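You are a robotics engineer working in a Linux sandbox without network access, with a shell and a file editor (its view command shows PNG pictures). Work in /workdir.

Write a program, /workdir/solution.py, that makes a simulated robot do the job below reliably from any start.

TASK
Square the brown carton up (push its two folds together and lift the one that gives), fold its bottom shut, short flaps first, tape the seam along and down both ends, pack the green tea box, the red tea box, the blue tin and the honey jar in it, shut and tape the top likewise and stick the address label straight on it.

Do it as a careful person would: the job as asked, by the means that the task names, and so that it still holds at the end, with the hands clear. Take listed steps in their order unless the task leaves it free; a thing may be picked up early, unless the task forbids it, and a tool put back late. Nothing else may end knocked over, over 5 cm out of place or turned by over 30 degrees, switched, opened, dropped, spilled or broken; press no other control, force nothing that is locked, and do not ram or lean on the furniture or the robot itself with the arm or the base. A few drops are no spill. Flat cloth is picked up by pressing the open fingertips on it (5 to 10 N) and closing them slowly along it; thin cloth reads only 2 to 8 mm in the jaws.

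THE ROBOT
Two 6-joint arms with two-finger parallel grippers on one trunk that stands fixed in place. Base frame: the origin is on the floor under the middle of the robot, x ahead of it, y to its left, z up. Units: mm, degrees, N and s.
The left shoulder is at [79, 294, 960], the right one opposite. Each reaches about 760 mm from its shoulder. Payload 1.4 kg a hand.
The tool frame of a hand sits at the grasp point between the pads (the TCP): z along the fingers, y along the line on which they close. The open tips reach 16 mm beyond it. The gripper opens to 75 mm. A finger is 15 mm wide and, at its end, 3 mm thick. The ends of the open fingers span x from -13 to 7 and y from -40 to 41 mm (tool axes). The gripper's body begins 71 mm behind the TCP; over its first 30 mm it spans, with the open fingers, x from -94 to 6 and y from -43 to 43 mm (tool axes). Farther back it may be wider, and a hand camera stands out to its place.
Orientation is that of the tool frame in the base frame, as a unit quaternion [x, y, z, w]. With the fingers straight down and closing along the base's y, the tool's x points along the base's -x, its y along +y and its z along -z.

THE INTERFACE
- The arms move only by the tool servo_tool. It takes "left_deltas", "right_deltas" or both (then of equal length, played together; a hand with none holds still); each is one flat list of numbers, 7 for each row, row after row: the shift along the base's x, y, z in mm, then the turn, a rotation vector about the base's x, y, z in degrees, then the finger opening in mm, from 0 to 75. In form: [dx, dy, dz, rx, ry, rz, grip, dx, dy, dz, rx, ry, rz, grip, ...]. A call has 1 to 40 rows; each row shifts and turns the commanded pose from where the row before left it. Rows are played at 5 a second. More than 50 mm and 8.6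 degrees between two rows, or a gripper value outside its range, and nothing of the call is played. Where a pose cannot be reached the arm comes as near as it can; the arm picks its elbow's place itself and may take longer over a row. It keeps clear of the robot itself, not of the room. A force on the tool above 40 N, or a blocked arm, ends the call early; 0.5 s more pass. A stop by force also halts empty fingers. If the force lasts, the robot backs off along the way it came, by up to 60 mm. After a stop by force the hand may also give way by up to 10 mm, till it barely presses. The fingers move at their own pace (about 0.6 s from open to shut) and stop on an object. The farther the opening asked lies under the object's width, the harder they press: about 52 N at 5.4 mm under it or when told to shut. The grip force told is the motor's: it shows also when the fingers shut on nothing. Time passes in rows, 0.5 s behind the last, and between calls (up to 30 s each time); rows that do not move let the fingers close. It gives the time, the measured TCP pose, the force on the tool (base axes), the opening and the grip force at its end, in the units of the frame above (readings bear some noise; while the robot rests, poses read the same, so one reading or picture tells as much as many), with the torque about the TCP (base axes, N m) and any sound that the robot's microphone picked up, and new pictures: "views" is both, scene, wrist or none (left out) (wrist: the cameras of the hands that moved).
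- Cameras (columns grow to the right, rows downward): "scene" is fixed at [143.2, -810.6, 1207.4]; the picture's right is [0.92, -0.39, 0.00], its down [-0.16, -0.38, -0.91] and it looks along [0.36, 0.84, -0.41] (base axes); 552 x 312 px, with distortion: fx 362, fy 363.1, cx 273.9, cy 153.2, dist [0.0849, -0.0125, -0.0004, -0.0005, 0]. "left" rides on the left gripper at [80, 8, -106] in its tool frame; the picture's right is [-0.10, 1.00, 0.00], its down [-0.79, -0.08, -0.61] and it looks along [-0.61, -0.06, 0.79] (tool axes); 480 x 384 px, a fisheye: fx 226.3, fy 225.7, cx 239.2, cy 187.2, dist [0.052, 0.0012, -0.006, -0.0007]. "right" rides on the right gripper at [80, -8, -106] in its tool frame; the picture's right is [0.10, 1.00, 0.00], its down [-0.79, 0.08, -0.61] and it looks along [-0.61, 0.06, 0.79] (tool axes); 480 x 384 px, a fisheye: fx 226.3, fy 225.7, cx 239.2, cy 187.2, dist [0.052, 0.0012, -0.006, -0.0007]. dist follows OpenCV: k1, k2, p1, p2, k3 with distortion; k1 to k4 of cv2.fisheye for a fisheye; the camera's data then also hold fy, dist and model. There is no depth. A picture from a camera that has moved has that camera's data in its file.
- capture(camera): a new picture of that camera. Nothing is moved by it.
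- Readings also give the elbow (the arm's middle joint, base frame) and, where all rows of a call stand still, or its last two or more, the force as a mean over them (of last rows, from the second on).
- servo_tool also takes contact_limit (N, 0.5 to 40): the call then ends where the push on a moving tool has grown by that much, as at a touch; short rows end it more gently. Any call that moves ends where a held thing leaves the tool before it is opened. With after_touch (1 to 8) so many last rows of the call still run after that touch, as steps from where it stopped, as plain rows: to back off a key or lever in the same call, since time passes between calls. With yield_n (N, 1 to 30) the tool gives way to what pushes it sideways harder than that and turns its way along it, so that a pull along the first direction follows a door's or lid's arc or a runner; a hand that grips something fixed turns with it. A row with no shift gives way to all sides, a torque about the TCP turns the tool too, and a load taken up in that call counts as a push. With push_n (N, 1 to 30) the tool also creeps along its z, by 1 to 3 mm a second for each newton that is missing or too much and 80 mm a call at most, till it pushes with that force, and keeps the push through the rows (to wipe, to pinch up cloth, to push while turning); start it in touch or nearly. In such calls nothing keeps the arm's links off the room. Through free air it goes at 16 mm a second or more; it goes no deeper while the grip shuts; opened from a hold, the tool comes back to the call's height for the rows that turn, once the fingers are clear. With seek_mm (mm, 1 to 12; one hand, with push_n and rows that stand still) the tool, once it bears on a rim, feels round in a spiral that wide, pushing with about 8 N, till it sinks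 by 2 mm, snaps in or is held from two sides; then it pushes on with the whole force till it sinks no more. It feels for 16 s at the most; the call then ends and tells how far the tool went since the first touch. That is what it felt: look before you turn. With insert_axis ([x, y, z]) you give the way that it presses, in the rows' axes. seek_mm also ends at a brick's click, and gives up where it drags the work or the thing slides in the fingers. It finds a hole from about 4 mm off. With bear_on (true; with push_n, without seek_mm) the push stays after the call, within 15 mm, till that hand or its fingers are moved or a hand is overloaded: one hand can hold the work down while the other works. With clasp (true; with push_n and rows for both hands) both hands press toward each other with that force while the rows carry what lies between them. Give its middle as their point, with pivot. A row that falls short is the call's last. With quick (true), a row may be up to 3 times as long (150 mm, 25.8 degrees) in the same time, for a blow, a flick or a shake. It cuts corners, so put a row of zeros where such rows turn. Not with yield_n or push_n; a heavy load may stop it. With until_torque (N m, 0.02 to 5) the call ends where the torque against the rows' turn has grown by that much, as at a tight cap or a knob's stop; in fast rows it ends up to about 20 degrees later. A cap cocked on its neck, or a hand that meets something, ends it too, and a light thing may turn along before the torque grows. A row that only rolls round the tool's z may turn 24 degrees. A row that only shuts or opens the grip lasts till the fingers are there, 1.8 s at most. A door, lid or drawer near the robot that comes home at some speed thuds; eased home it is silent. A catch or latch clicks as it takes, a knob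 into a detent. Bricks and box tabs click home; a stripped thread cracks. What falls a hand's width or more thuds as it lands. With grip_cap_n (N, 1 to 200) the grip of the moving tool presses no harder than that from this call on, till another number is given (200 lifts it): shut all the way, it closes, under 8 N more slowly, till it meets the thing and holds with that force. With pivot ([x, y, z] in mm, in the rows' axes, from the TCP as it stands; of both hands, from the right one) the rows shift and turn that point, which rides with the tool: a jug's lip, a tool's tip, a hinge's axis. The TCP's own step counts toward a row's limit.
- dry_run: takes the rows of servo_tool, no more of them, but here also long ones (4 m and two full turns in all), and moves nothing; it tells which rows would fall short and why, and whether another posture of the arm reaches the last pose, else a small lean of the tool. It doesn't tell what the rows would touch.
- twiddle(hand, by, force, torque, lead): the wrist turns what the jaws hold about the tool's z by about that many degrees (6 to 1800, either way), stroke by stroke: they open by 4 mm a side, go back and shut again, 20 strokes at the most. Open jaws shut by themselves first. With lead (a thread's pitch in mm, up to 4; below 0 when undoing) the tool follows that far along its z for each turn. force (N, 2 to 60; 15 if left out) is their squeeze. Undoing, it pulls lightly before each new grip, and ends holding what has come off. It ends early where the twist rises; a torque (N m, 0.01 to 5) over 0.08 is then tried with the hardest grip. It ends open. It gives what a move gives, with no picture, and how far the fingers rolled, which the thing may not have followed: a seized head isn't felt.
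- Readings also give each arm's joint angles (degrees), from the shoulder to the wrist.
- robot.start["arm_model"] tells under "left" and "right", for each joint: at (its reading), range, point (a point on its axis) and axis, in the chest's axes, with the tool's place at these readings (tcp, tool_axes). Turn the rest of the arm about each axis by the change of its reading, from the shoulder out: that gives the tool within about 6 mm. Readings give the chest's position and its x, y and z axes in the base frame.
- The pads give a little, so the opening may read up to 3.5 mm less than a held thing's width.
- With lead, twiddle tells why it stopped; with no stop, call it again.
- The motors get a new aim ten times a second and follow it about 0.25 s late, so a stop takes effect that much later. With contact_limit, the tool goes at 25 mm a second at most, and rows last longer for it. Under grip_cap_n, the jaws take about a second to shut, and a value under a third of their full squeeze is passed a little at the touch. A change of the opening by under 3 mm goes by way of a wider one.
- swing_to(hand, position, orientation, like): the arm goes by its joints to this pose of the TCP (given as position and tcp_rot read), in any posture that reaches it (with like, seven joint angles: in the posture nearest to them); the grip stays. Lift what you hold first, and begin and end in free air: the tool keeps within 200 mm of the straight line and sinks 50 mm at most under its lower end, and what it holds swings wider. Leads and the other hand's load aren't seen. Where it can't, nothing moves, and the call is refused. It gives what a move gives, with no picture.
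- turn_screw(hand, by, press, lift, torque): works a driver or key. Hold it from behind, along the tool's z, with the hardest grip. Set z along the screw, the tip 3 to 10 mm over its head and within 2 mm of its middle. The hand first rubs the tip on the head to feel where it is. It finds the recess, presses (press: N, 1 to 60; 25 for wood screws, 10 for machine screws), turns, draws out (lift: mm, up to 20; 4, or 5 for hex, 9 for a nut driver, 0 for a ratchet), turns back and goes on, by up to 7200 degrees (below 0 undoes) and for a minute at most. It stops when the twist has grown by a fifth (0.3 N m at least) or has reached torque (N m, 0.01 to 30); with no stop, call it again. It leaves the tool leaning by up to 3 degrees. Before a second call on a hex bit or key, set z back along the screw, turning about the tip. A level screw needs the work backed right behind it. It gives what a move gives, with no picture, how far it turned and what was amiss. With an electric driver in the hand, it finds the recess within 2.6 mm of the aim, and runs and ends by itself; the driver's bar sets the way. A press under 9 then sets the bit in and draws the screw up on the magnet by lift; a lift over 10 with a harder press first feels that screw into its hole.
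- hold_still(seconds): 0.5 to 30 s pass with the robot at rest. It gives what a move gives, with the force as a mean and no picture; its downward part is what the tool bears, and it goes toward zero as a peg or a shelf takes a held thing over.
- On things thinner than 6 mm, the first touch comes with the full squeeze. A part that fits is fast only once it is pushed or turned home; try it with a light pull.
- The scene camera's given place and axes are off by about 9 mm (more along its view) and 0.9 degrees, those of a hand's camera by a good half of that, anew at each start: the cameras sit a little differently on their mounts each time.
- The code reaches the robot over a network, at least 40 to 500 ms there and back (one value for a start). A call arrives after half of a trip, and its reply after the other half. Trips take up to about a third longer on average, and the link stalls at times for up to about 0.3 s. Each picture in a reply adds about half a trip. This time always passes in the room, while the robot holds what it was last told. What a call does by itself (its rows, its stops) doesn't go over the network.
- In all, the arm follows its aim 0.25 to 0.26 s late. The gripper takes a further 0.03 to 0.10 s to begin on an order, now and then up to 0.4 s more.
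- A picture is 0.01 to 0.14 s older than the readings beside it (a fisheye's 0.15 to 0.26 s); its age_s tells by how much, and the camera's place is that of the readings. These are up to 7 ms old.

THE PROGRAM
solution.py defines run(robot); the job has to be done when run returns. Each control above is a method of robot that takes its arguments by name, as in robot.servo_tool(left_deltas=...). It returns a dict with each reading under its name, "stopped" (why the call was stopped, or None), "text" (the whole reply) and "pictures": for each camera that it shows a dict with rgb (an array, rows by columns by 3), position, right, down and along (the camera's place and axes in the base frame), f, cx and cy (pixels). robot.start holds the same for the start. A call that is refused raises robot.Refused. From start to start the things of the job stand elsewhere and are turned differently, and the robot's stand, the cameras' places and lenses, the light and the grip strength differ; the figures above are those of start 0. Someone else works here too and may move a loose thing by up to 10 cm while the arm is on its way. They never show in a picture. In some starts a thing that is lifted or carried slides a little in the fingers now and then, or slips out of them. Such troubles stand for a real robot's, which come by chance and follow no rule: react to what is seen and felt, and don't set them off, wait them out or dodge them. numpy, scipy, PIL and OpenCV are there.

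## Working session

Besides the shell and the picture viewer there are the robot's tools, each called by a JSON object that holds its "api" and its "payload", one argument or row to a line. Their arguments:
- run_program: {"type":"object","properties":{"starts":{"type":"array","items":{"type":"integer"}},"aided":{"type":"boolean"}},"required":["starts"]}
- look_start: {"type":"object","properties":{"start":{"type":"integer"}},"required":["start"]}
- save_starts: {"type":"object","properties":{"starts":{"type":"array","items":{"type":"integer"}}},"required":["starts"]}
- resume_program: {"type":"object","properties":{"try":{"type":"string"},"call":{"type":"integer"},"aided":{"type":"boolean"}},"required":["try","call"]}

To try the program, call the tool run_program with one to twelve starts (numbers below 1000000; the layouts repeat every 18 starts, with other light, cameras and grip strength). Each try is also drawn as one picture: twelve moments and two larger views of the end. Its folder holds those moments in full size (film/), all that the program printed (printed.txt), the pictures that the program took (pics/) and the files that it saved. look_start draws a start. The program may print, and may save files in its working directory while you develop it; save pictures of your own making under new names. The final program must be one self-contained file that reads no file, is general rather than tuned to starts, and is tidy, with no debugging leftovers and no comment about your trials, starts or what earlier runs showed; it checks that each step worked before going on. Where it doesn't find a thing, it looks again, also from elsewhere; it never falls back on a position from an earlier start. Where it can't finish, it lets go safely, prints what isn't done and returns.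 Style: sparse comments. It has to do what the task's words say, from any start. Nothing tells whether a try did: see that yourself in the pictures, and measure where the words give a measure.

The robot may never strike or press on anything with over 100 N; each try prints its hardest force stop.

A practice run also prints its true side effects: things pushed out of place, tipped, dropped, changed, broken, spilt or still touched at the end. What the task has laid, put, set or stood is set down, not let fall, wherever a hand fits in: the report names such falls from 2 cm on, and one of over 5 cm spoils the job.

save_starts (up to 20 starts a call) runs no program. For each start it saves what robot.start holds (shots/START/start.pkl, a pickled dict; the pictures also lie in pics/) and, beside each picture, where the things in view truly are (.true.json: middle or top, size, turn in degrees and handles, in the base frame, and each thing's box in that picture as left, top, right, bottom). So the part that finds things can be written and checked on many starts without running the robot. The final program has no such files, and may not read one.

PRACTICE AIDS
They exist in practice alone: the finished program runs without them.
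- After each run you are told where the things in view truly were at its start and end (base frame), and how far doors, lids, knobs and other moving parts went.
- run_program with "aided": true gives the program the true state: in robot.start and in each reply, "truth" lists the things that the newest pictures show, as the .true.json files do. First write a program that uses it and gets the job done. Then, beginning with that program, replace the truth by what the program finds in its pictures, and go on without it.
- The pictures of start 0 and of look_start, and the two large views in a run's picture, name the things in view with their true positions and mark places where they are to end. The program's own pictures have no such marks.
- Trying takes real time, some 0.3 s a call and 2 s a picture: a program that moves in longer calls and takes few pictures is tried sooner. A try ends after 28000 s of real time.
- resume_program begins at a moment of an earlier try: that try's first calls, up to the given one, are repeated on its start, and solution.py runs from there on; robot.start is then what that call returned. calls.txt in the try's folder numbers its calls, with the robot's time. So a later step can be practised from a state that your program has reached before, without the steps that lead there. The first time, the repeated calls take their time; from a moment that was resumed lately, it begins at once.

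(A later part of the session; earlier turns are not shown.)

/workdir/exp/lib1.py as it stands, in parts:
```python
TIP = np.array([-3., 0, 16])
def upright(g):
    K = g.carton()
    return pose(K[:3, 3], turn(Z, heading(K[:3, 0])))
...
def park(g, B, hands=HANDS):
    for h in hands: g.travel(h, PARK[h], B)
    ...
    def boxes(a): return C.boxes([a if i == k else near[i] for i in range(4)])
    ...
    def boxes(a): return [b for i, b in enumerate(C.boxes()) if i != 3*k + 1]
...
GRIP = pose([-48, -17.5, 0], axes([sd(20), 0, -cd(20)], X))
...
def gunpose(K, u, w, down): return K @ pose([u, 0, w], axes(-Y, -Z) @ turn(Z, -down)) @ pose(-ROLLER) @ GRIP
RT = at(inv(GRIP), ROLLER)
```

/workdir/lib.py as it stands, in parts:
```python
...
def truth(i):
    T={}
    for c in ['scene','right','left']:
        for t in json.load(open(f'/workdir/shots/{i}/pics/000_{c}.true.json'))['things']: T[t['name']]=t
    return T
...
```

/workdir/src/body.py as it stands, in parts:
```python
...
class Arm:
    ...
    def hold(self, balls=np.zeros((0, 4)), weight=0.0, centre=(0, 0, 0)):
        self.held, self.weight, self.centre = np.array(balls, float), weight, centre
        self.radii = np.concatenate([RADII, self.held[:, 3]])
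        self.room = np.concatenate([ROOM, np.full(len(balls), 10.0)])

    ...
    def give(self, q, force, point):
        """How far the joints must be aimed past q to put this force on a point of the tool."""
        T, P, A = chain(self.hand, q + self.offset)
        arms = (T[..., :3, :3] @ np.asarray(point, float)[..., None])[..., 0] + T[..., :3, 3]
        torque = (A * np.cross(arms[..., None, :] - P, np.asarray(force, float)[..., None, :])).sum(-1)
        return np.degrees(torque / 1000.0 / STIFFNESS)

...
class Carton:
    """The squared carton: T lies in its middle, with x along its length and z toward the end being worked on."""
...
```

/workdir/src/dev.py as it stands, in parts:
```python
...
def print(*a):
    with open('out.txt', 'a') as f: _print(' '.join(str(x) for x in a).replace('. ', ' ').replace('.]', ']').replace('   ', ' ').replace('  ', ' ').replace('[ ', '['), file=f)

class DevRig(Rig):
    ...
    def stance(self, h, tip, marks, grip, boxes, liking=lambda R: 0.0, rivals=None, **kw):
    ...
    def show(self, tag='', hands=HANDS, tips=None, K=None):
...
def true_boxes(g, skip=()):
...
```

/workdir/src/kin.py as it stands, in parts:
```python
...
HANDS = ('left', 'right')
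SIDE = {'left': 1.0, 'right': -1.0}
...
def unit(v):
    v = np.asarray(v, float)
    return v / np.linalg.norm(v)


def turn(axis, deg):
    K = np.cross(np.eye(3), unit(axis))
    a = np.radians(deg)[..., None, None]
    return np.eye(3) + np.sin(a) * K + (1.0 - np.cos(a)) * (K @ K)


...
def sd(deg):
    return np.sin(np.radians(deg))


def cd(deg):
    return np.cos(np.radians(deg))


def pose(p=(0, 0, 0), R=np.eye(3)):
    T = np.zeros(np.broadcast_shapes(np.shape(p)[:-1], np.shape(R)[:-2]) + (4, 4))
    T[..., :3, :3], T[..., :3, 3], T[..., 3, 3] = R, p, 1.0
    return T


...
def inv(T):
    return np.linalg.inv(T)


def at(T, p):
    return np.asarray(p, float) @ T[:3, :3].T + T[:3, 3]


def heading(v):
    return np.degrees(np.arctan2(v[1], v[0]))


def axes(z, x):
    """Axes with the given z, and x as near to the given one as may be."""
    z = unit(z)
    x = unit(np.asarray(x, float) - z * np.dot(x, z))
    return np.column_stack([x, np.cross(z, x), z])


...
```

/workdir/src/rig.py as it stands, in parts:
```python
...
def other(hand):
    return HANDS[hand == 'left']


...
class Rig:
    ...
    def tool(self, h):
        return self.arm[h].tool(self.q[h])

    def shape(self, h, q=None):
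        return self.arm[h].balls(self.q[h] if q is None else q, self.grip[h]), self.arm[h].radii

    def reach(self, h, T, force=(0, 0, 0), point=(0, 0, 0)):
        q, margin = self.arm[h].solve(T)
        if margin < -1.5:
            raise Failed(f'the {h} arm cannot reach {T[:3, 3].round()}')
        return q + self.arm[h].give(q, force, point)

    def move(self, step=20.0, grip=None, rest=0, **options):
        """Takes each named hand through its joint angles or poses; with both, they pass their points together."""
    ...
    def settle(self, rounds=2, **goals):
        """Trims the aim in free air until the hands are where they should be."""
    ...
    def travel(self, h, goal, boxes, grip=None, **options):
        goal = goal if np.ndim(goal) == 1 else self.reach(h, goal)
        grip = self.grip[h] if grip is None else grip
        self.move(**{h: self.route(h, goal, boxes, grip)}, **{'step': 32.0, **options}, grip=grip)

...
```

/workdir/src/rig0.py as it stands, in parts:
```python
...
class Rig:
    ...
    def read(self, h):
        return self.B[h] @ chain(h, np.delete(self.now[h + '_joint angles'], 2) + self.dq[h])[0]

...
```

{"api": "resume_program", "payload": {
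  "try": "runs/040_start1",
  "call": 122,
  "aided": true
}}

```text
start 1: the program ran to its end; ended at 341 s after 7 calls; force stops 0; side effects: parcel back bottom is still touched; parcel front bottom is still touched; tape gun is still touched; picture: runs/041_start1/film.png
truly, at the start (base frame, mm): brown carton middle [440.0, -215.0, 742.0], turned -95.0 degrees; green tea box middle [342.0, 27.0, 760.0], turned -152.0 degrees; brown carton inside top [395.0, -211.0, 818.0], turned -95.0 degrees; red tea box middle [365.0, 185.0, 760.0], turned -87.0 degrees; blue tin middle [459.0, 51.0, 760.0], turned 12.0 degrees; honey jar middle [484.0, 183.0, 760.0], turned 153.0 degrees; address label middle [583.0, 72.0, 815.0], turned -76.0 degrees; brown carton left bottom flap middle [358.0, -173.0, 748.0], turned to 0.0 degrees (shut 90.0, open 0.0); brown carton front bottom flap middle [351.0, -208.0, 742.0], turned to 0.0 degrees (shut 90.0, open 0.0); brown carton left wall middle [443.0, -180.0, 748.0], turned to 2.0 degrees (shut 90.0, open 0.0); brown carton back bottom flap middle [339.0, -357.0, 751.0], turned to 0.0 degrees (shut 90.0, open 0.0); brown carton left top flap middle [527.0, -187.0, 748.0], turned to 0.0 degrees (shut 90.0, open 0.0); brown carton back wall middle [428.0, -364.0, 751.0], turned to 178.0 degrees (shut 90.0, open 0.0); brown carton right bottom flap middle [340.0, -393.0, 744.0], turned to -0.0 degrees (shut 90.0, open 0.0); brown carton right wall middle [425.0, -400.0, 744.0], turned to 2.0 degrees (shut 90.0, open 0.0); brown carton back top flap middle [516.0, -372.0, 751.0], turned to 0.0 degrees (shut 90.0, open 0.0)
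truly, at the end (base frame, mm): brown carton middle [319.0, -199.0, 866.0], turned -50.0 degrees; green tea box middle [342.0, 27.0, 760.0], turned -152.0 degrees; brown carton inside top [378.0, -150.0, 911.0], turned -50.0 degrees; red tea box middle [365.0, 185.0, 760.0], turned -87.0 degrees; blue tin middle [459.0, 51.0, 760.0], turned 12.0 degrees; honey jar middle [484.0, 183.0, 760.0], turned 153.0 degrees; address label middle [583.0, 72.0, 815.0], turned -76.0 degrees; brown carton left bottom flap middle [332.0, -97.0, 913.0], turned to 90.1 degrees (shut 90.0, open 0.0); brown carton left wall middle [308.0, -67.0, 866.0], turned to 87.4 degrees (shut 90.0, open 0.0); red tape gun middle [386.0, -162.0, 1109.0], turned -52.0 degrees; brown carton front bottom flap middle [348.0, -175.0, 917.0], turned to 90.3 degrees (shut 90.0, open 0.0); brown carton back bottom flap middle [412.0, -130.0, 917.0], turned to 90.3 degrees (shut 90.0, open 0.0); brown carton back wall middle [441.0, -106.0, 866.0], turned to 92.6 degrees (shut 90.0, open 0.0); brown carton left top flap middle [309.0, -67.0, 781.0], turned to -0.0 degrees (shut 90.0, open 0.0); brown carton right bottom flap middle [429.0, -208.0, 913.0], turned to 90.0 degrees (shut 90.0, open 0.0); brown carton front top flap middle [319.0, -199.0, 778.0], turned to 0.6 degrees (shut 90.0, open 0.0)
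truly, parts that move: brown carton left bottom flap turns from 90 (shut) to 0 (open) degrees: 0 at the start, 0 to 90.1 on the way, 90.1 at the end; brown carton front bottom flap turns from 90 (shut) to 0 (open) degrees: 0 at the start, 0 to 90.3 on the way, 90.3 at the end; brown carton left wall turns from 90 (shut) to 0 (open) degrees: 2 at the start, 2 to 87.4 on the way, 87.4 at the end; brown carton back bottom flap turns from 90 (shut) to 0 (open) degrees: 0 at the start, 0 to 90.3 on the way, 90.3 at the end; brown carton left top flap turns from 90 (shut) to 0 (open) degrees: 0 at the start, 0 to 0 on the way, -0 at the end; brown carton back wall turns from 90 (shut) to 0 (open) degrees: 178 at the start, 92.6 to 178 on the way, 92.6 at the end; brown carton right bottom flap turns from 90 (shut) to 0 (open) degrees: -0 at the start, -0 to 90 on the way, 90 at the end; brown carton right wall turns from 90 (shut) to 0 (open) degrees: 2 at the start, 2 to 87.4 on the way, 87.4 at the end
```

```bash
cd /workdir && ./last; ./pv 3 3 '*scene@200,60,370,190'
```

```text
runs/041_start1 05:09:59
#126 t330 | r [101 0 87] F[-0 1 -1] | C [380 -153 866] y-50 up-90 bb90 fb90 lb90 lw87 rb90
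{'name': 'red tape gun', 'centre': [402.0, -183.0, 1084.0], 'size': [307.0, 125.0, 58.0], 'yaw': -50.0, 'tilt': 90, 'foot_top_z': [933.0, 1236.0], 'handles': [[351.0, -122.0, 1137.0]], 'n': 126} [403.2 -181 1088.5]
 #127 ['heard: rip']
#127 t334 top | r [100 -1 63] F[1 1 7] | C [380 -153 866] y-50 up-90 bb90 fb90 lb90 lw87 rb90
 #128 ['heard: rip, rip']
#128 t337 rolled | r [39 -9 65] F[1 -1 5] | C [380 -153 866] y-50 up-90 bb90 fb90 lb90 lw87 rb90
#129 t341 lifted | r [24 0 98] F[-1 -1 -6] | C [380 -153 866] y-50 up-90 bb90 fb90 lb90 lw87 rb90
```

View /workdir/v/a.png

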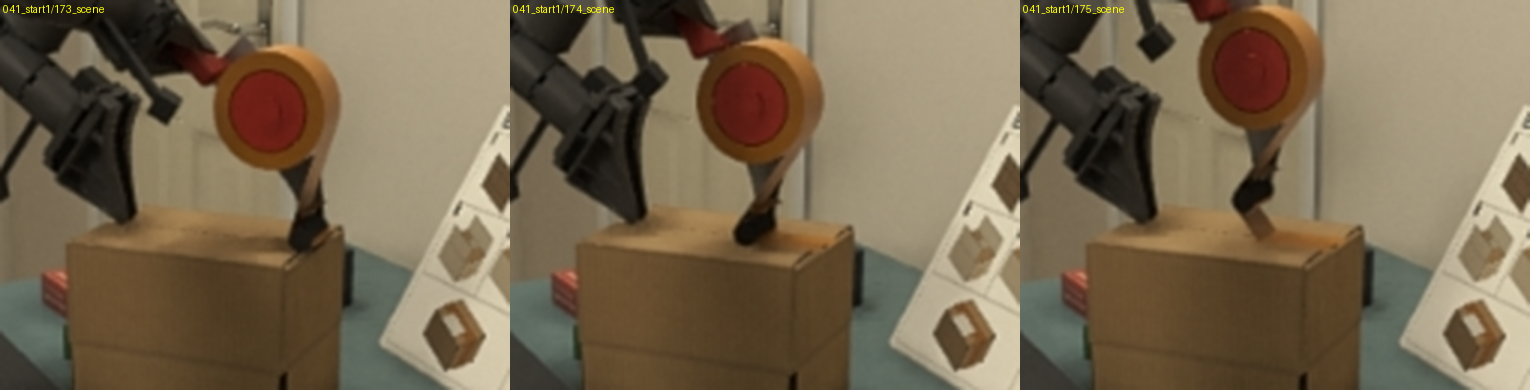

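```bash
cd /workdir
cat >> exp/lib1.py <<'E'
def force(g, h, point=TIP):
    a = g.arm[h]; J = np.array([a.give(g.q[h], f, point) for f in np.eye(3)]).T
    return np.linalg.lstsq(J, g.aim[h] - g.q[h], rcond=None)[0]
E
cat > exp/g2.py <<'E'

@guarded
def run(robot):
    g = DevRig(robot, 1, (41, 128)); K = upright(g); C = Carton(K, [90]*4)
    B = true_boxes(g, ['red tape gun'])
    def sh(t=''): g.show('%s %s' % (t, force(g, 'right', RT) @ K[:3,:3]), ['right'], tips=dict(right=RT), K=upright(g))
    def P(u, w, d, F=(0,0)): return g.reach('right', gunpose(K, u, w, d), K[:3,:3] @ [F[0], 0, F[1]], RT)
    riv = [g.shape('right', P(*a)) for a in ((30,66,-25),(-30,66,-35),(-80,66,-45),(-125,50,-55),(-125,0,-55))]
    A = K @ pose([-20, 58, 55])
    cost, G = g.stance('left', TIP, [(A, -9*Z, C.boxes())]*5, 0, B, lambda R: 1 + R[:,2,2], rivals=riv); T = A @ G(); print(cost, G()[:3,2], G()[:3,0])
    g.move(12, left=[g.q['left'], pose([0,0,25]) @ g.tool('left')]); sh('left off')
    g.travel('left', pose([0,0,20]) @ T, B + C.boxes(), 0)
    def L(F): return g.reach('left', T, K[:3,:3] @ [F, 0, -9], TIP)
    g.move(12, left=[T, L(0)])
    g.move(6, right=[P(20, 64, -25, (-2, -8)), P(-45, 64, -38, (-2, -8)), P(-110, 64, -52, (-2, -8))], views='scene'); sh('end')
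    g.move(6, right=[P(-113.5 - 11*sd(a), 54 + 11*cd(a), -55, (-2*cd(a) + 5*sd(a), -6*cd(a) - 2*sd(a))) for a in (0, 30, 60, 90)], left=[L(0), L(0), L(-1), L(-2)]); sh('corner')
    g.move(6, right=[P(-124, 0, -55, (5, -2))], views='scene'); sh('down')
    for d in (-42, -30, -18): g.move(6, right=[P(-124 - max(0, d + 42)*.4, 0, d, (6, -2))], views='scene'); sh('tilt %d' % d)
    g.move(8, right=[P(-175, 0, -30)], views='scene'); sh('away')
E
./mk exp/lib1.py exp/g2.py; python fake.py 1 41 128
```

```text
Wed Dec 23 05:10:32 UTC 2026
0.42867976889876264 [0.5 -0.6 -0.7] [-0.7 -0.7 0 ]
```

{"api": "resume_program", "payload": {
  "try": "runs/041_start1",
  "call": 128,
  "aided": true
}}

```text
start 1: the program ran to its end; ended at 373 s after 11 calls; force stops 0; side effects: parcel back bottom is still touched; tape gun is still touched; picture: runs/042_start1/film.png
truly, at the start (base frame, mm): brown carton middle [440.0, -215.0, 742.0], turned -95.0 degrees; green tea box middle [342.0, 27.0, 760.0], turned -152.0 degrees; brown carton inside top [395.0, -211.0, 818.0], turned -95.0 degrees; red tea box middle [365.0, 185.0, 760.0], turned -87.0 degrees; blue tin middle [459.0, 51.0, 760.0], turned 12.0 degrees; honey jar middle [484.0, 183.0, 760.0], turned 153.0 degrees; address label middle [583.0, 72.0, 815.0], turned -76.0 degrees; brown carton left bottom flap middle [358.0, -173.0, 748.0], turned to 0.0 degrees (shut 90.0, open 0.0); brown carton front bottom flap middle [351.0, -208.0, 742.0], turned to 0.0 degrees (shut 90.0, open 0.0); brown carton left wall middle [443.0, -180.0, 748.0], turned to 2.0 degrees (shut 90.0, open 0.0); brown carton back bottom flap middle [339.0, -357.0, 751.0], turned to 0.0 degrees (shut 90.0, open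 0.0); brown carton left top flap middle [527.0, -187.0, 748.0], turned to 0.0 degrees (shut 90.0, open 0.0); brown carton back wall middle [428.0, -364.0, 751.0], turned to 178.0 degrees (shut 90.0, open 0.0); brown carton right bottom flap middle [340.0, -393.0, 744.0], turned to -0.0 degrees (shut 90.0, open 0.0); brown carton right wall middle [425.0, -400.0, 744.0], turned to 2.0 degrees (shut 90.0, open 0.0); brown carton back top flap middle [516.0, -372.0, 751.0], turned to 0.0 degrees (shut 90.0, open 0.0)
truly, at the end (base frame, mm): brown carton middle [351.0, -230.0, 866.0], turned -40.0 degrees; green tea box middle [342.0, 27.0, 760.0], turned -152.0 degrees; brown carton inside top [401.0, -172.0, 911.0], turned -40.0 degrees; red tea box middle [365.0, 185.0, 760.0], turned -87.0 degrees; blue tin middle [459.0, 51.0, 760.0], turned 12.0 degrees; address label middle [583.0, 72.0, 815.0], turned -76.0 degrees; brown carton back bottom flap middle [431.0, -146.0, 917.0], turned to 90.2 degrees (shut 90.0, open 0.0); brown carton left bottom flap middle [346.0, -127.0, 913.0], turned to 90.0 degrees (shut 90.0, open 0.0); red tape gun middle [251.0, -1.0, 1007.0], turned -51.0 degrees; brown carton back wall middle [455.0, -117.0, 866.0], turned to 92.6 degrees (shut 90.0, open 0.0); brown carton left wall middle [318.0, -101.0, 866.0], turned to 87.4 degrees (shut 90.0, open 0.0); brown carton front bottom flap middle [376.0, -201.0, 917.0], turned to 90.3 degrees (shut 90.0, open 0.0); brown carton right bottom flap middle [461.0, -220.0, 913.0], turned to 90.0 degrees (shut 90.0, open 0.0); brown carton back top flap middle [455.0, -117.0, 778.0], turned to 0.1 degrees (shut 90.0, open 0.0); brown carton left top flap middle [318.0, -101.0, 782.0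], turned to -0.0 degrees (shut 90.0, open 0.0); brown carton right wall middle [489.0, -246.0, 866.0], turned to 87.4 degrees (shut 90.0, open 0.0)
truly, parts that move: brown carton left bottom flap turns from 90 (shut) to 0 (open) degrees: 0 at the start, 0 to 90.1 on the way, 90 at the end; brown carton front bottom flap turns from 90 (shut) to 0 (open) degrees: 0 at the start, 0 to 90.3 on the way, 90.3 at the end; brown carton left wall turns from 90 (shut) to 0 (open) degrees: 2 at the start, 2 to 87.4 on the way, 87.4 at the end; brown carton back bottom flap turns from 90 (shut) to 0 (open) degrees: 0 at the start, 0 to 90.3 on the way, 90.2 at the end; brown carton left top flap turns from 90 (shut) to 0 (open) degrees: 0 at the start, 0 to 0 on the way, -0 at the end; brown carton back wall turns from 90 (shut) to 0 (open) degrees: 178 at the start, 92.6 to 178 on the way, 92.6 at the end; brown carton right bottom flap turns from 90 (shut) to 0 (open) degrees: -0 at the start, -0 to 90 on the way, 90 at the end; brown carton right wall turns from 90 (shut) to 0 (open) degrees: 2 at the start, 2 to 87.4 on the way, 87.4 at the end
```

```bash
cd /workdir && ./last; ./pv 3 2.2 '*scene@130,40,350,200'
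```

```text
runs/042_start1 05:12:46
0.4292579032591325 [0.5 -0.6 -0.7] [-0.7 -0.7 0 ]
#129 t341 left off [-1.9 -0.8 -7.6] | r [39 -8 65] F[0 -1 4] | C [380 -153 866] y-50 up-90 bb90 fb90 lb90 lw87 rb90
 #132 ['heard: rip, rip, rip, rip, rip']
#133 t357 end [-0.3 -0.2 -2.8] | r [-156 14 34] F[-0 1 -4] | C [380 -153 866] y-50 up-90 bb90 fb90 lb90 lw87 rb90
 #134 ['heard: rip']
#134 t360 corner [1.2 -1.6 2.6] | r [-128 3 45] F[-1 1 -6] | C [391 -164 866] y-45 up-90 bb90 fb90 lb90 lw87 rb90
#135 t362 down [2.3 -1.2 1.1] | r [-128 2 -6] F[-3 3 -2] | C [391 -164 866] y-45 up-90 bb90 fb90 lb90 lw87 rb90
#136 t365 tilt -42 [1.8 -2.2 2.7] | r [-128 -1 -6] F[-3 1 -4] | C [402 -173 866] y-40 up-90 bb90 fb90 lb90 lw87 rb90
 #137 ['heard: snap']
#137 t367 tilt -30 [3.5 -0.8 -0.7] | r [-131 1 -2] F[-3 5 -1] | C [403 -173 866] y-40 up-90 bb90 fb90 lb90 lw87 rb90
#138 t369 tilt -18 [4.1 0 -3.2] | r [-137 14 5] F[-5 5 -0] | C [403 -173 866] y-40 up-90 bb90 fb90 lb90 lw87 rb90
#139 t373 away [-0.1 -0.5 1.4] | r [-205 30 -4] F[1 -2 -7] | C [403 -173 866] y-40 up-90 bb90 fb90 lb90 lw87 rb90
```

View /workdir/v/a.png

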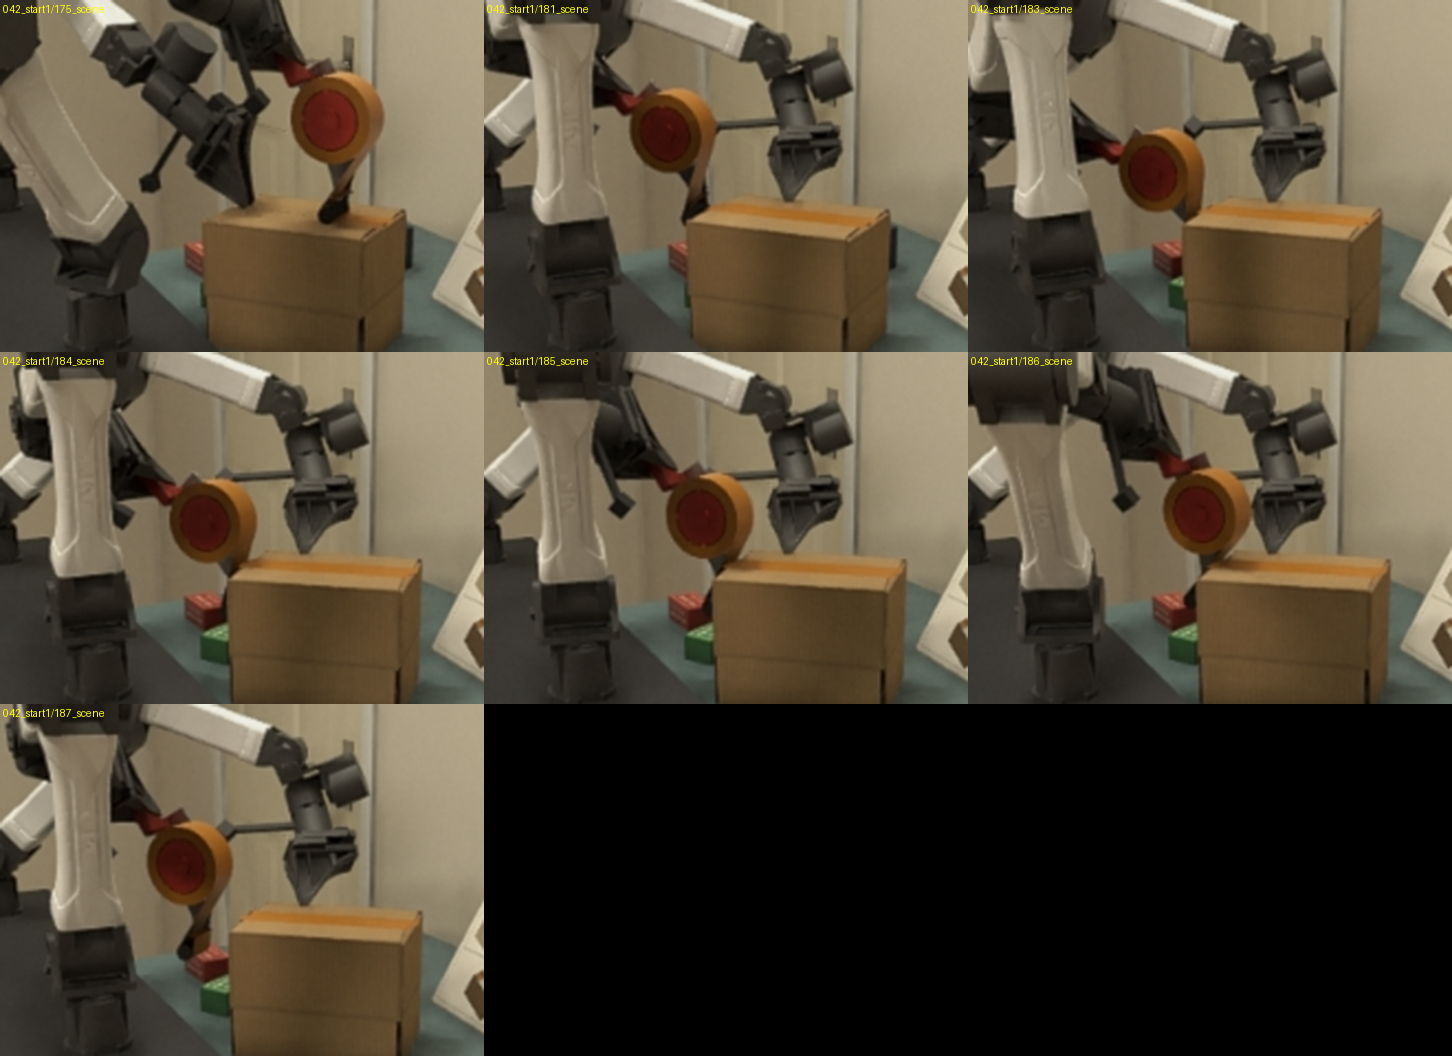

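```bash
cd /workdir
cat >> exp/lib1.py <<'E'
CAM = {h: pose([80, 8*SIDE[h], -106], axes([-.61, -.06*SIDE[h], .79], [-.1*SIDE[h], 1, 0])) for h in HANDS}
def look(g, h, eye, target, B, views='wrist'):
    d = unit(np.asarray(target) - eye); c = CAM[h][:3,:3] @ [0, -.35, .94]
    cost, G = g.stance(h, CAM[h][:3, 3], [(pose(eye), (0,0,0), [])], g.grip[h], B, lambda R: 6*(1 - R @ c @ d), rivals=[g.shape(other(h))])
    g.travel(h, pose(eye) @ G(), B, views=views, rest=1)
E
cat > exp/g2.py <<'E'

@guarded
def run(robot):
    g = DevRig(robot, 1, (42, 139)); K = upright(g); C = Carton(K, [90]*4)
    B = true_boxes(g, ['red tape gun'])
    def sh(t=''): g.show('%s %s' % (t, force(g, 'right', RT) @ K[:3,:3]), ['right'], tips=dict(right=RT), K=upright(g))
    def P(u, w, d, F=(0,0)): return g.reach('right', gunpose(K, u, w, d), K[:3,:3] @ [F[0], 0, F[1]], RT)
    g.move(12, left=[g.q['left'], pose([0,0,25]) @ g.tool('left')])
    park(g, B + C.boxes(), ['left'])
    g.travel('right', P(160, 0, 0), B + C.boxes(), step=25)
    look(g, 'left', at(K, [-230, 40, 90]), at(K, [-110, 0, 20]), B + C.boxes())
    look(g, 'left', at(K, [-150, 130, 60]), at(K, [-110, 0, 20]), B + C.boxes())
    A = K @ pose([-10, 0, 55])
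    cost, G = g.stance('left', TIP, [(A, -9*Z, C.boxes())], 30, B, lambda R: 1 + R[:,2,2], rivals=[g.shape('right', P(120, 0, -5))]); T = A @ G(); print(cost, G()[:3,2], G()[:3,0])
    g.travel('left', pose([0,0,20]) @ T, B + C.boxes(), 0)
    def L(F): return g.reach('left', T, K[:3,:3] @ [F, 0, -11], TIP)
    g.move(12, left=[T, L(2)])
    g.settle(right=P(140, 0, 0))
    for d, F in ((0, 4), (0, 6), (0, 8), (20, 4), (20, 7)):
        g.move(8, right=[P(135, 0, d), P(122, 0, d), P(122, 0, d, (-F, 0))], left=[L(2), L(2), L(F*.6)], rest=3); sh('wall %d %d' % (d, F))
        if 'rip' in g.now['text'].replace('grip', ''): break
        g.move(6, right=[P(122, 25, d, (-F, 1.5))], views='scene'); sh('up')
        if 'rip' in g.now['text'].replace('grip', ''): break
E
./mk exp/lib1.py exp/g2.py; python fake.py 1 42 139
```

```text
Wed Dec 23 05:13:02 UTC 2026
0.1493596126211066 [0.4 -0.1 -0.9] [0.4 0.9 0 ]
```

{"api": "resume_program", "payload": {
  "try": "runs/042_start1",
  "call": 139,
  "aided": true
}}

```text
start 1: the program ran to its end; ended at 411 s after 11 calls; force stops 0; side effects: parcel back bottom is still touched; parcel front bottom is still touched; tape gun is still touched; picture: runs/043_start1/film.png
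truly, at the start (base frame, mm): brown carton middle [440.0, -215.0, 742.0], turned -95.0 degrees; green tea box middle [342.0, 27.0, 760.0], turned -152.0 degrees; brown carton inside top [395.0, -211.0, 818.0], turned -95.0 degrees; red tea box middle [365.0, 185.0, 760.0], turned -87.0 degrees; blue tin middle [459.0, 51.0, 760.0], turned 12.0 degrees; honey jar middle [484.0, 183.0, 760.0], turned 153.0 degrees; address label middle [583.0, 72.0, 815.0], turned -76.0 degrees; brown carton left bottom flap middle [358.0, -173.0, 748.0], turned to 0.0 degrees (shut 90.0, open 0.0); brown carton front bottom flap middle [351.0, -208.0, 742.0], turned to 0.0 degrees (shut 90.0, open 0.0); brown carton left wall middle [443.0, -180.0, 748.0], turned to 2.0 degrees (shut 90.0, open 0.0); brown carton back bottom flap middle [339.0, -357.0, 751.0], turned to 0.0 degrees (shut 90.0, open 0.0); brown carton left top flap middle [527.0, -187.0, 748.0], turned to 0.0 degrees (shut 90.0, open 0.0); brown carton back wall middle [428.0, -364.0, 751.0], turned to 178.0 degrees (shut 90.0, open 0.0); brown carton right bottom flap middle [340.0, -393.0, 744.0], turned to -0.0 degrees (shut 90.0, open 0.0); brown carton right wall middle [425.0, -400.0, 744.0], turned to 2.0 degrees (shut 90.0, open 0.0); brown carton back top flap middle [516.0, -372.0, 751.0], turned to 0.0 degrees (shut 90.0, open 0.0)
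truly, at the end (base frame, mm): brown carton middle [351.0, -230.0, 866.0], turned -40.0 degrees; green tea box middle [342.0, 27.0, 760.0], turned -152.0 degrees; brown carton inside top [401.0, -172.0, 911.0], turned -40.0 degrees; red tea box middle [365.0, 185.0, 760.0], turned -87.0 degrees; honey jar middle [484.0, 183.0, 760.0], turned 153.0 degrees; address label middle [583.0, 72.0, 815.0], turned -76.0 degrees; brown carton back bottom flap middle [431.0, -146.0, 917.0], turned to 90.3 degrees (shut 90.0, open 0.0); brown carton front bottom flap middle [376.0, -201.0, 917.0], turned to 90.3 degrees (shut 90.0, open 0.0); brown carton left bottom flap middle [346.0, -127.0, 913.0], turned to 90.0 degrees (shut 90.0, open 0.0); red tape gun middle [534.0, -289.0, 1032.0], turned -69.0 degrees; brown carton right bottom flap middle [460.0, -220.0, 913.0], turned to 90.0 degrees (shut 90.0, open 0.0); brown carton back wall middle [455.0, -117.0, 866.0], turned to 92.6 degrees (shut 90.0, open 0.0); brown carton left wall middle [318.0, -101.0, 866.0], turned to 87.4 degrees (shut 90.0, open 0.0); brown carton right wall middle [489.0, -246.0, 866.0], turned to 87.4 degrees (shut 90.0, open 0.0); brown carton back top flap middle [455.0, -117.0, 778.0], turned to 0.1 degrees (shut 90.0, open 0.0); brown carton front top flap middle [351.0, -230.0, 778.0], turned to 0.6 degrees (shut 90.0, open 0.0)
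truly, parts that move: brown carton left bottom flap turns from 90 (shut) to 0 (open) degrees: 0 at the start, 0 to 90.1 on the way, 90 at the end; brown carton front bottom flap turns from 90 (shut) to 0 (open) degrees: 0 at the start, 0 to 90.3 on the way, 90.3 at the end; brown carton left wall turns from 90 (shut) to 0 (open) degrees: 2 at the start, 2 to 87.4 on the way, 87.4 at the end; brown carton back bottom flap turns from 90 (shut) to 0 (open) degrees: 0 at the start, 0 to 90.3 on the way, 90.3 at the end; brown carton left top flap turns from 90 (shut) to 0 (open) degrees: 0 at the start, 0 to 0 on the way, -0 at the end; brown carton back wall turns from 90 (shut) to 0 (open) degrees: 178 at the start, 92.6 to 178 on the way, 92.6 at the end; brown carton right bottom flap turns from 90 (shut) to 0 (open) degrees: -0 at the start, -0 to 90 on the way, 90 at the end; brown carton right wall turns from 90 (shut) to 0 (open) degrees: 2 at the start, 2 to 87.4 on the way, 87.4 at the end
```

```bash
cd /workdir && ./last; ./pv 3 1 '*left' '*scene@130,20,450,260'
```

```text
runs/043_start1 05:15:57
0.1493596126211066 [0.4 -0.1 -0.9] [0.4 0.9 0 ]
#149 t409 wall 0 4 [-3.9 -0.1 0.3] | r [121 -1 -1] F[5 -4 -3] | C [403 -174 866] y-40 up-90 bb90 fb90 lb90 lw87 rb90
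 #150 ['heard: rip']
#150 t411 up [-3.8 0.5 0.9] | r [121 0 28] F[2 -2 -7] | C [403 -174 866] y-40 up-90 bb90 fb90 lb90 lw87 rb90
```

View /workdir/v/a.png

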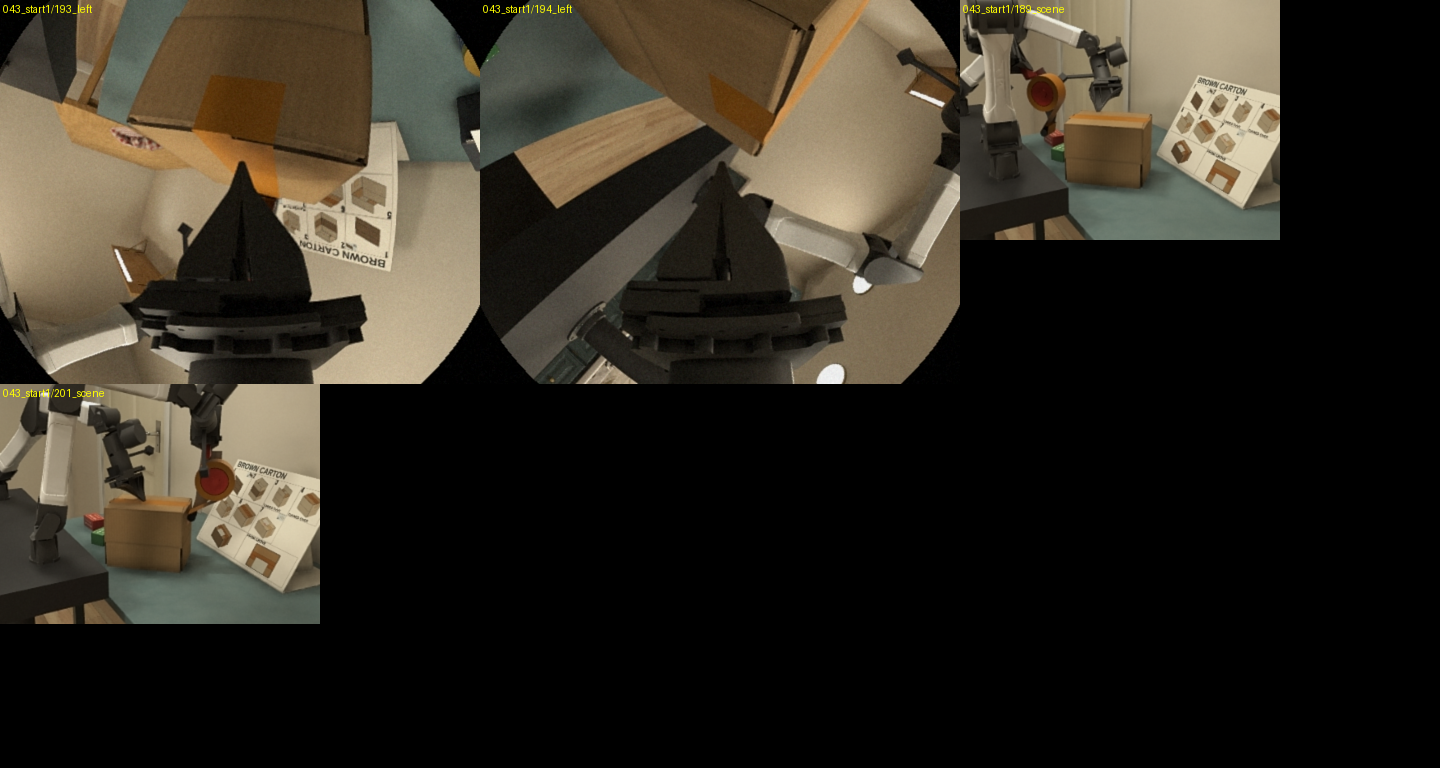

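```bash
cd /workdir
python - <<'E'
from lib import *
j=json.load(open('shots/1/pics/000_left.true.json')); print([k for k in j]); 
for t in j['things']:
    if 'carton' not in t['name']: print(t)
E
cat > exp/g2.py <<'E'

@guarded
def run(robot):
    g = DevRig(robot, 1, (43, 144)); K = upright(g); C = Carton(K, [90]*4)
    B = true_boxes(g, ['red tape gun']) + C.boxes()
    t = g.truth['address label']; A = pose(t['centre'], turn(Z, t['yaw'] + 90))
    def sh(s=''): g.show('%s %.1f %s' % (s, g.now['left_opening'], force(g, 'left')), ['left'], K=A); print({k: v for k, v in g.truth['address label'].items() if k not in ('name', 'size')})
    look(g, 'left', at(A, [-150, 40, 80]), at(A, [-30, 0, 0]), B)
    look(g, 'left', at(A, [-70, 150, 20]), at(A, [-30, 0, 0]), B)
    ch = np.array([axes([cd(f), sd(f), 0], c*np.array([-sd(f), cd(f), 0])) for f in range(-40, 41, 10) for c in (1, -1)])
    B2 = true_boxes(g, ['red tape gun', 'address label']) + C.boxes()
    cost, G = g.stance('left', TIP, [(A @ pose([x, 0, 0]), (0,0,0), []) for x in (-42, -80, -150)], 20, B2, lambda R: 1 - R[:,0,2], choices=ch); G = G(); print(cost, G[:3,2], G[:3,0])
    P = lambda x, z=0: A @ pose([x, 0, z]) @ G
    g.travel('left', P(-85), B, 24); g.settle(left=P(-72)); g.move(left=g.aim['left'], views='both'); sh('before')
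    g.move(8, left=P(-42)); g.move(grip=0, rest=3, left=g.aim['left'], views='wrist'); sh('grip')
    g.move(5, left=P(-85), views='wrist'); sh('pull')
    g.move(5, left=P(-150), views='both'); sh('pull')
    g.move(10, left=P(-150, 70), views='both'); sh('up')
E
./mk exp/lib1.py exp/g2.py; cat runs/043_start1/calls.txt | tail -12 | cut -c1-100; python fake.py 1 43 144
```

```text
['time_s', 'things']
{'name': 'green tea box', 'centre': [342.0, 27.0, 760.0], 'size': [85.0, 52.0, 40.0], 'yaw': -152.0, 'tilt': 0, 'foot_top_z': [740.0, 780.0], 'box': [137, 86, 210, 161]}
{'name': 'red tea box', 'centre': [365.0, 185.0, 760.0], 'size': [85.0, 52.0, 40.0], 'yaw': -87.0, 'tilt': 0, 'foot_top_z': [740.0, 780.0], 'box': [255, 101, 322, 154]}
{'name': 'blue tin', 'centre': [459.0, 51.0, 760.0], 'size': [58.0, 58.0, 40.0], 'yaw': 12.0, 'tilt': 0, 'foot_top_z': [740.0, 780.0], 'box': [189, 165, 224, 204]}
{'name': 'honey jar', 'centre': [484.0, 183.0, 760.0], 'size': [46.0, 46.0, 41.0], 'yaw': 153.0, 'tilt': 0, 'foot_top_z': [740.0, 781.0], 'box': [271, 174, 300, 207]}
{'name': 'address label', 'centre': [583.0, 72.0, 815.0], 'size': [76.0, 114.0, 0.0], 'yaw': -76.0, 'tilt': 0, 'foot_top_z': [814.0, 816.0], 'box': [198, 230, 258, 269]}
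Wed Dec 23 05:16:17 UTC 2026
139 373.1 s servo_tool
140 375.4 s servo_tool
141 379.0 s servo_tool
142 386.1 s servo_tool
143 390.4 s servo_tool
144 397.3 s servo_tool
145 401.9 s servo_tool
146 404.2 s servo_tool
147 405.2 s servo_tool
148 406.0 s servo_tool
149 408.9 s servo_tool
150 410.7 s servo_tool
 why left 0:room49=-1.1 1:room42=-1.0 2:J4=0.6 2:room31=-1.0
14.603387116532963 [1 0 0] [0 1 0]
{'centre': [583.0, 72.0, 815.0], 'yaw': -76.0, 'tilt': 0, 'foot_top_z': [814.0, 816.0], 'n': 150}
{'centre': [583.0, 72.0, 815.0], 'yaw': -76.0, 'tilt': 0, 'foot_top_z': [814.0, 816.0], 'n': 152}
{'centre': [583.0, 72.0, 815.0], 'yaw': -76.0, 'tilt': 0, 'foot_top_z': [814.0, 816.0], 'n': 153}
{'centre': [583.0, 72.0, 815.0], 'yaw': -76.0, 'tilt': 0, 'foot_top_z': [814.0, 816.0], 'n': 154}
{'centre': [583.0, 72.0, 815.0], 'yaw': -76.0, 'tilt': 0, 'foot_top_z': [814.0, 816.0], 'n': 155}
```

```bash
cd /workdir && python - <<'E'
s=open('exp/g2.py').read()
s=s.replace("axes([cd(f), sd(f), 0], c*np.array([-sd(f), cd(f), 0])) for f in range(-40, 41, 10)","turn(Y, e) @ axes([cd(f), sd(f), 0], c*np.array([-sd(f), cd(f), 0])) for e in (0, 4, 8) for f in range(-60, 41, 10)")
open('exp/g2.py','w').write(s)
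E
./mk exp/lib1.py exp/g2.py; python fake.py 1 43 144 | head -2
```

```text
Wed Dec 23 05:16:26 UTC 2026
 why left 0:room32=0.3 2:room50=-0.1 2:aimed=-0.1
3.970677966133768 [0.9 -0.3 -0.1] [0.3 0.9 -0 ]
```

```bash
cd /workdir && sed -i 's/left=P(-150), views/left=P(-125, 8), views/; s/P(-150, 70)/P(-140, 70)/' exp/g2.py; ./mk exp/lib1.py exp/g2.py
```

```text
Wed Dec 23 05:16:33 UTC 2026
```

{"api": "resume_program", "payload": {
  "try": "runs/043_start1",
  "call": 144,
  "aided": true
}}

```text
start 1: the program ran to its end; ended at 425 s after 12 calls; force stops 0; side effects: parcel label is still touched; tape gun is still touched; picture: runs/044_start1/film.png
truly, at the start (base frame, mm): brown carton middle [440.0, -215.0, 742.0], turned -95.0 degrees; green tea box middle [342.0, 27.0, 760.0], turned -152.0 degrees; brown carton inside top [395.0, -211.0, 818.0], turned -95.0 degrees; red tea box middle [365.0, 185.0, 760.0], turned -87.0 degrees; blue tin middle [459.0, 51.0, 760.0], turned 12.0 degrees; honey jar middle [484.0, 183.0, 760.0], turned 153.0 degrees; address label middle [583.0, 72.0, 815.0], turned -76.0 degrees; brown carton left bottom flap middle [358.0, -173.0, 748.0], turned to 0.0 degrees (shut 90.0, open 0.0); brown carton front bottom flap middle [351.0, -208.0, 742.0], turned to 0.0 degrees (shut 90.0, open 0.0); brown carton left wall middle [443.0, -180.0, 748.0], turned to 2.0 degrees (shut 90.0, open 0.0); brown carton back bottom flap middle [339.0, -357.0, 751.0], turned to 0.0 degrees (shut 90.0, open 0.0); brown carton left top flap middle [527.0, -187.0, 748.0], turned to 0.0 degrees (shut 90.0, open 0.0); brown carton back wall middle [428.0, -364.0, 751.0], turned to 178.0 degrees (shut 90.0, open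 0.0); brown carton right bottom flap middle [340.0, -393.0, 744.0], turned to -0.0 degrees (shut 90.0, open 0.0); brown carton right wall middle [425.0, -400.0, 744.0], turned to 2.0 degrees (shut 90.0, open 0.0); brown carton back top flap middle [516.0, -372.0, 751.0], turned to 0.0 degrees (shut 90.0, open 0.0)
truly, at the end (base frame, mm): brown carton middle [351.0, -230.0, 866.0], turned -40.0 degrees; green tea box middle [342.0, 27.0, 760.0], turned -152.0 degrees; brown carton inside top [401.0, -172.0, 911.0], turned -40.0 degrees; red tea box middle [365.0, 185.0, 760.0], turned -87.0 degrees; blue tin middle [459.0, 51.0, 760.0], turned 12.0 degrees; honey jar middle [484.0, 183.0, 760.0], turned 153.0 degrees; address label middle [486.0, 51.0, 870.0], turned -76.0 degrees; red tape gun middle [561.0, -317.0, 1002.0], turned -141.0 degrees; brown carton back wall middle [455.0, -117.0, 866.0], turned to 92.6 degrees (shut 90.0, open 0.0); brown carton right bottom flap middle [461.0, -220.0, 913.0], turned to 90.0 degrees (shut 90.0, open 0.0); brown carton left wall middle [318.0, -101.0, 866.0], turned to 87.4 degrees (shut 90.0, open 0.0); brown carton back bottom flap middle [431.0, -146.0, 917.0], turned to 90.2 degrees (shut 90.0, open 0.0); brown carton back top flap middle [455.0, -117.0, 778.0], turned to 0.1 degrees (shut 90.0, open 0.0); brown carton right wall middle [489.0, -246.0, 866.0], turned to 87.4 degrees (shut 90.0, open 0.0); label feeder middle [608.0, 79.0, 777.0], turned -76.0 degrees; brown carton left top flap middle [318.0, -101.0, 782.0], turned to -0.0 degrees (shut 90.0, open 0.0)
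truly, parts that move: brown carton left bottom flap turns from 90 (shut) to 0 (open) degrees: 0 at the start, 0 to 90 on the way, 90 at the end; brown carton front bottom flap turns from 90 (shut) to 0 (open) degrees: 0 at the start, 0 to 90.3 on the way, 90.3 at the end; brown carton left wall turns from 90 (shut) to 0 (open) degrees: 2 at the start, 2 to 87.4 on the way, 87.4 at the end; brown carton back bottom flap turns from 90 (shut) to 0 (open) degrees: 0 at the start, 0 to 90.2 on the way, 90.2 at the end; brown carton left top flap turns from 90 (shut) to 0 (open) degrees: 0 at the start, 0 to 0 on the way, -0 at the end; brown carton back wall turns from 90 (shut) to 0 (open) degrees: 178 at the start, 92.6 to 178 on the way, 92.6 at the end; brown carton right bottom flap turns from 90 (shut) to 0 (open) degrees: -0 at the start, -0 to 90 on the way, 90 at the end; brown carton right wall turns from 90 (shut) to 0 (open) degrees: 2 at the start, 2 to 87.4 on the way, 87.4 at the end
```

```bash
cd /workdir && ./last; ./pv 4 .8 '*left'
```

```text
runs/044_start1 05:18:34
 why left 0:room32=0.3 2:room50=-0.1 2:aimed=-0.1
3.970677966133768 [0.9 -0.3 -0.1] [0.3 0.9 -0 ]
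#151 t415 before 23.9 [-1.3 -0 0.5] | l [-71 0 -0] F[-1 -0 0] | C [403 -173 866] y-40 up-90 bb90 fb90 rb90 rw87
{'centre': [583.0, 72.0, 815.0], 'yaw': -76.0, 'tilt': 0, 'foot_top_z': [814.0, 816.0], 'n': 151}
#153 t418 grip 0.4 [0.6 -0.2 -0.2] | l [-42 2 -1] F[-1 -0 1] | C [403 -173 866] y-40 up-90 bb90 fb90 rb90 rw87
{'centre': [583.0, 72.0, 818.0], 'yaw': -76.0, 'tilt': 0, 'foot_top_z': [815.0, 821.0], 'n': 153}
#154 t421 pull 0.2 [0.2 0.2 0.1] | l [-86 0 -0] F[1 -0 0] | C [403 -173 866] y-40 up-90 bb90 lw87 rb90
{'centre': [543.0, 63.0, 818.0], 'yaw': -76.0, 'tilt': 0, 'foot_top_z': [815.0, 821.0], 'n': 154}
#155 t423 pull 0.2 [-0.4 0.1 0.1] | l [-125 2 7] F[-1 0 -2] | C [403 -173 866] y-40 up-90 bb90 lb90 lw87 rb90
{'centre': [504.0, 55.0, 821.0], 'yaw': -76.0, 'tilt': 7, 'foot_top_z': [815.0, 828.0], 'n': 155}
#156 t425 up 0.2 [-0.7 0.3 -0.5] | l [-139 1 69] F[1 0 -1] | C [403 -173 866] y-40 up-90 bb90 lw87 rb90
{'centre': [486.0, 51.0, 870.0], 'yaw': -76.0, 'tilt': 23, 'foot_top_z': [851.0, 890.0], 'n': 156}
```

View /workdir/v/a.png

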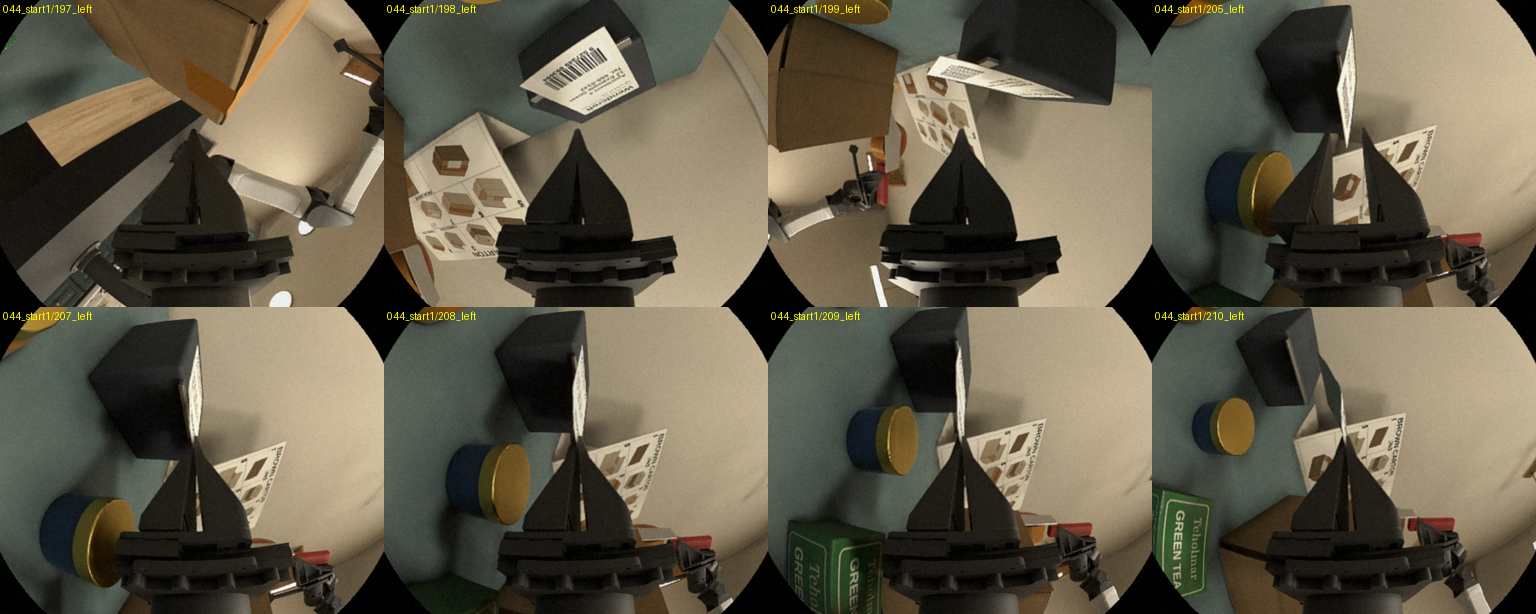

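```bash
cd /workdir
cat > exp/g2.py <<'E'

@guarded
def run(robot):
    g = DevRig(robot, 1, (44, 156)); K = upright(g); C = Carton(K, [90]*4)
    B = true_boxes(g, ['red tape gun', 'address label'])
    T = pose([425,-641,769], turn(Z, 10)) @ GRIP
    g.travel('right', pose([0,0,50]) @ T, B + C.boxes(), step=25); g.move(8, right=pose([0,0,-2]) @ T); g.arm['right'].hold(); g.move(right=T)
    g.move(grip=60, rest=2, right=T); g.move(right=pose([0,0,70]) @ T)
    G = pose(R=turn(Y, 4) @ axes([cd(20), -sd(20), 0], [sd(20), cd(20), 0])) @ pose(-TIP)
    def P(u, h, e=0): return K @ pose([u, -30, 54.3 + h], turn(Y, e)) @ G
    def sh(s=''):
        t = g.truth['address label']; g.show(s, K=K); print('   ', at(inv(K), t['centre']), t['yaw'] + 90 - heading(K[:3,0]), t['tilt'], t['foot_top_z'], t['n'])
    g.travel('left', P(-42, 65), B + C.boxes(), step=20); g.settle(left=P(-42, 50)); sh()
    g.move(5, left=P(-38, 32, 4), views='scene'); sh()
    g.move(5, left=P(-42, 10, 20), views='scene'); sh()
    cost, S = g.stance('right', TIP, [(K @ pose([u, -30, 55]), -6*Z, C.boxes()) for u in (45, -50)], 30, B, lambda R: 2*(1 + R[:,2,2]), rivals=[g.shape('left'), None], choices=np.array([turn(Y, f) @ axes(-Z, c*X) for f in range(-40, 41, 5) for c in (1, -1)])); S = S(); print(cost, S[:3,2], S[:3,0])
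    def W(u, h=0, F=0): return g.reach('right', K @ pose([u, -30, 55 + h]) @ S, -F*Z, TIP)
    g.travel('right', W(42, 25), B + C.boxes(), 30); g.move(8, right=[W(42), W(42, 0, 6)], views='scene'); sh('press')
    g.move(grip=10, rest=2, left=g.aim['left']); sh('open')
    g.move(5, left=P(-90, 15, 20), views='scene'); sh('off')
    park(g, B + C.boxes(), ['left'])
    g.move(6, right=W(-55, 0, 6)); sh('wiped')
    g.move(10, right=[W(-50), W(-50, 40)], views='both'); sh()
E
./mk exp/lib1.py exp/g2.py; python fake.py 1 44 156 | grep -v '^ *\['
```

```text
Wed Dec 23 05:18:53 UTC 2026
0.08535973065354543 [0.1 0 -1 ] [-1 0 -0.1]
```

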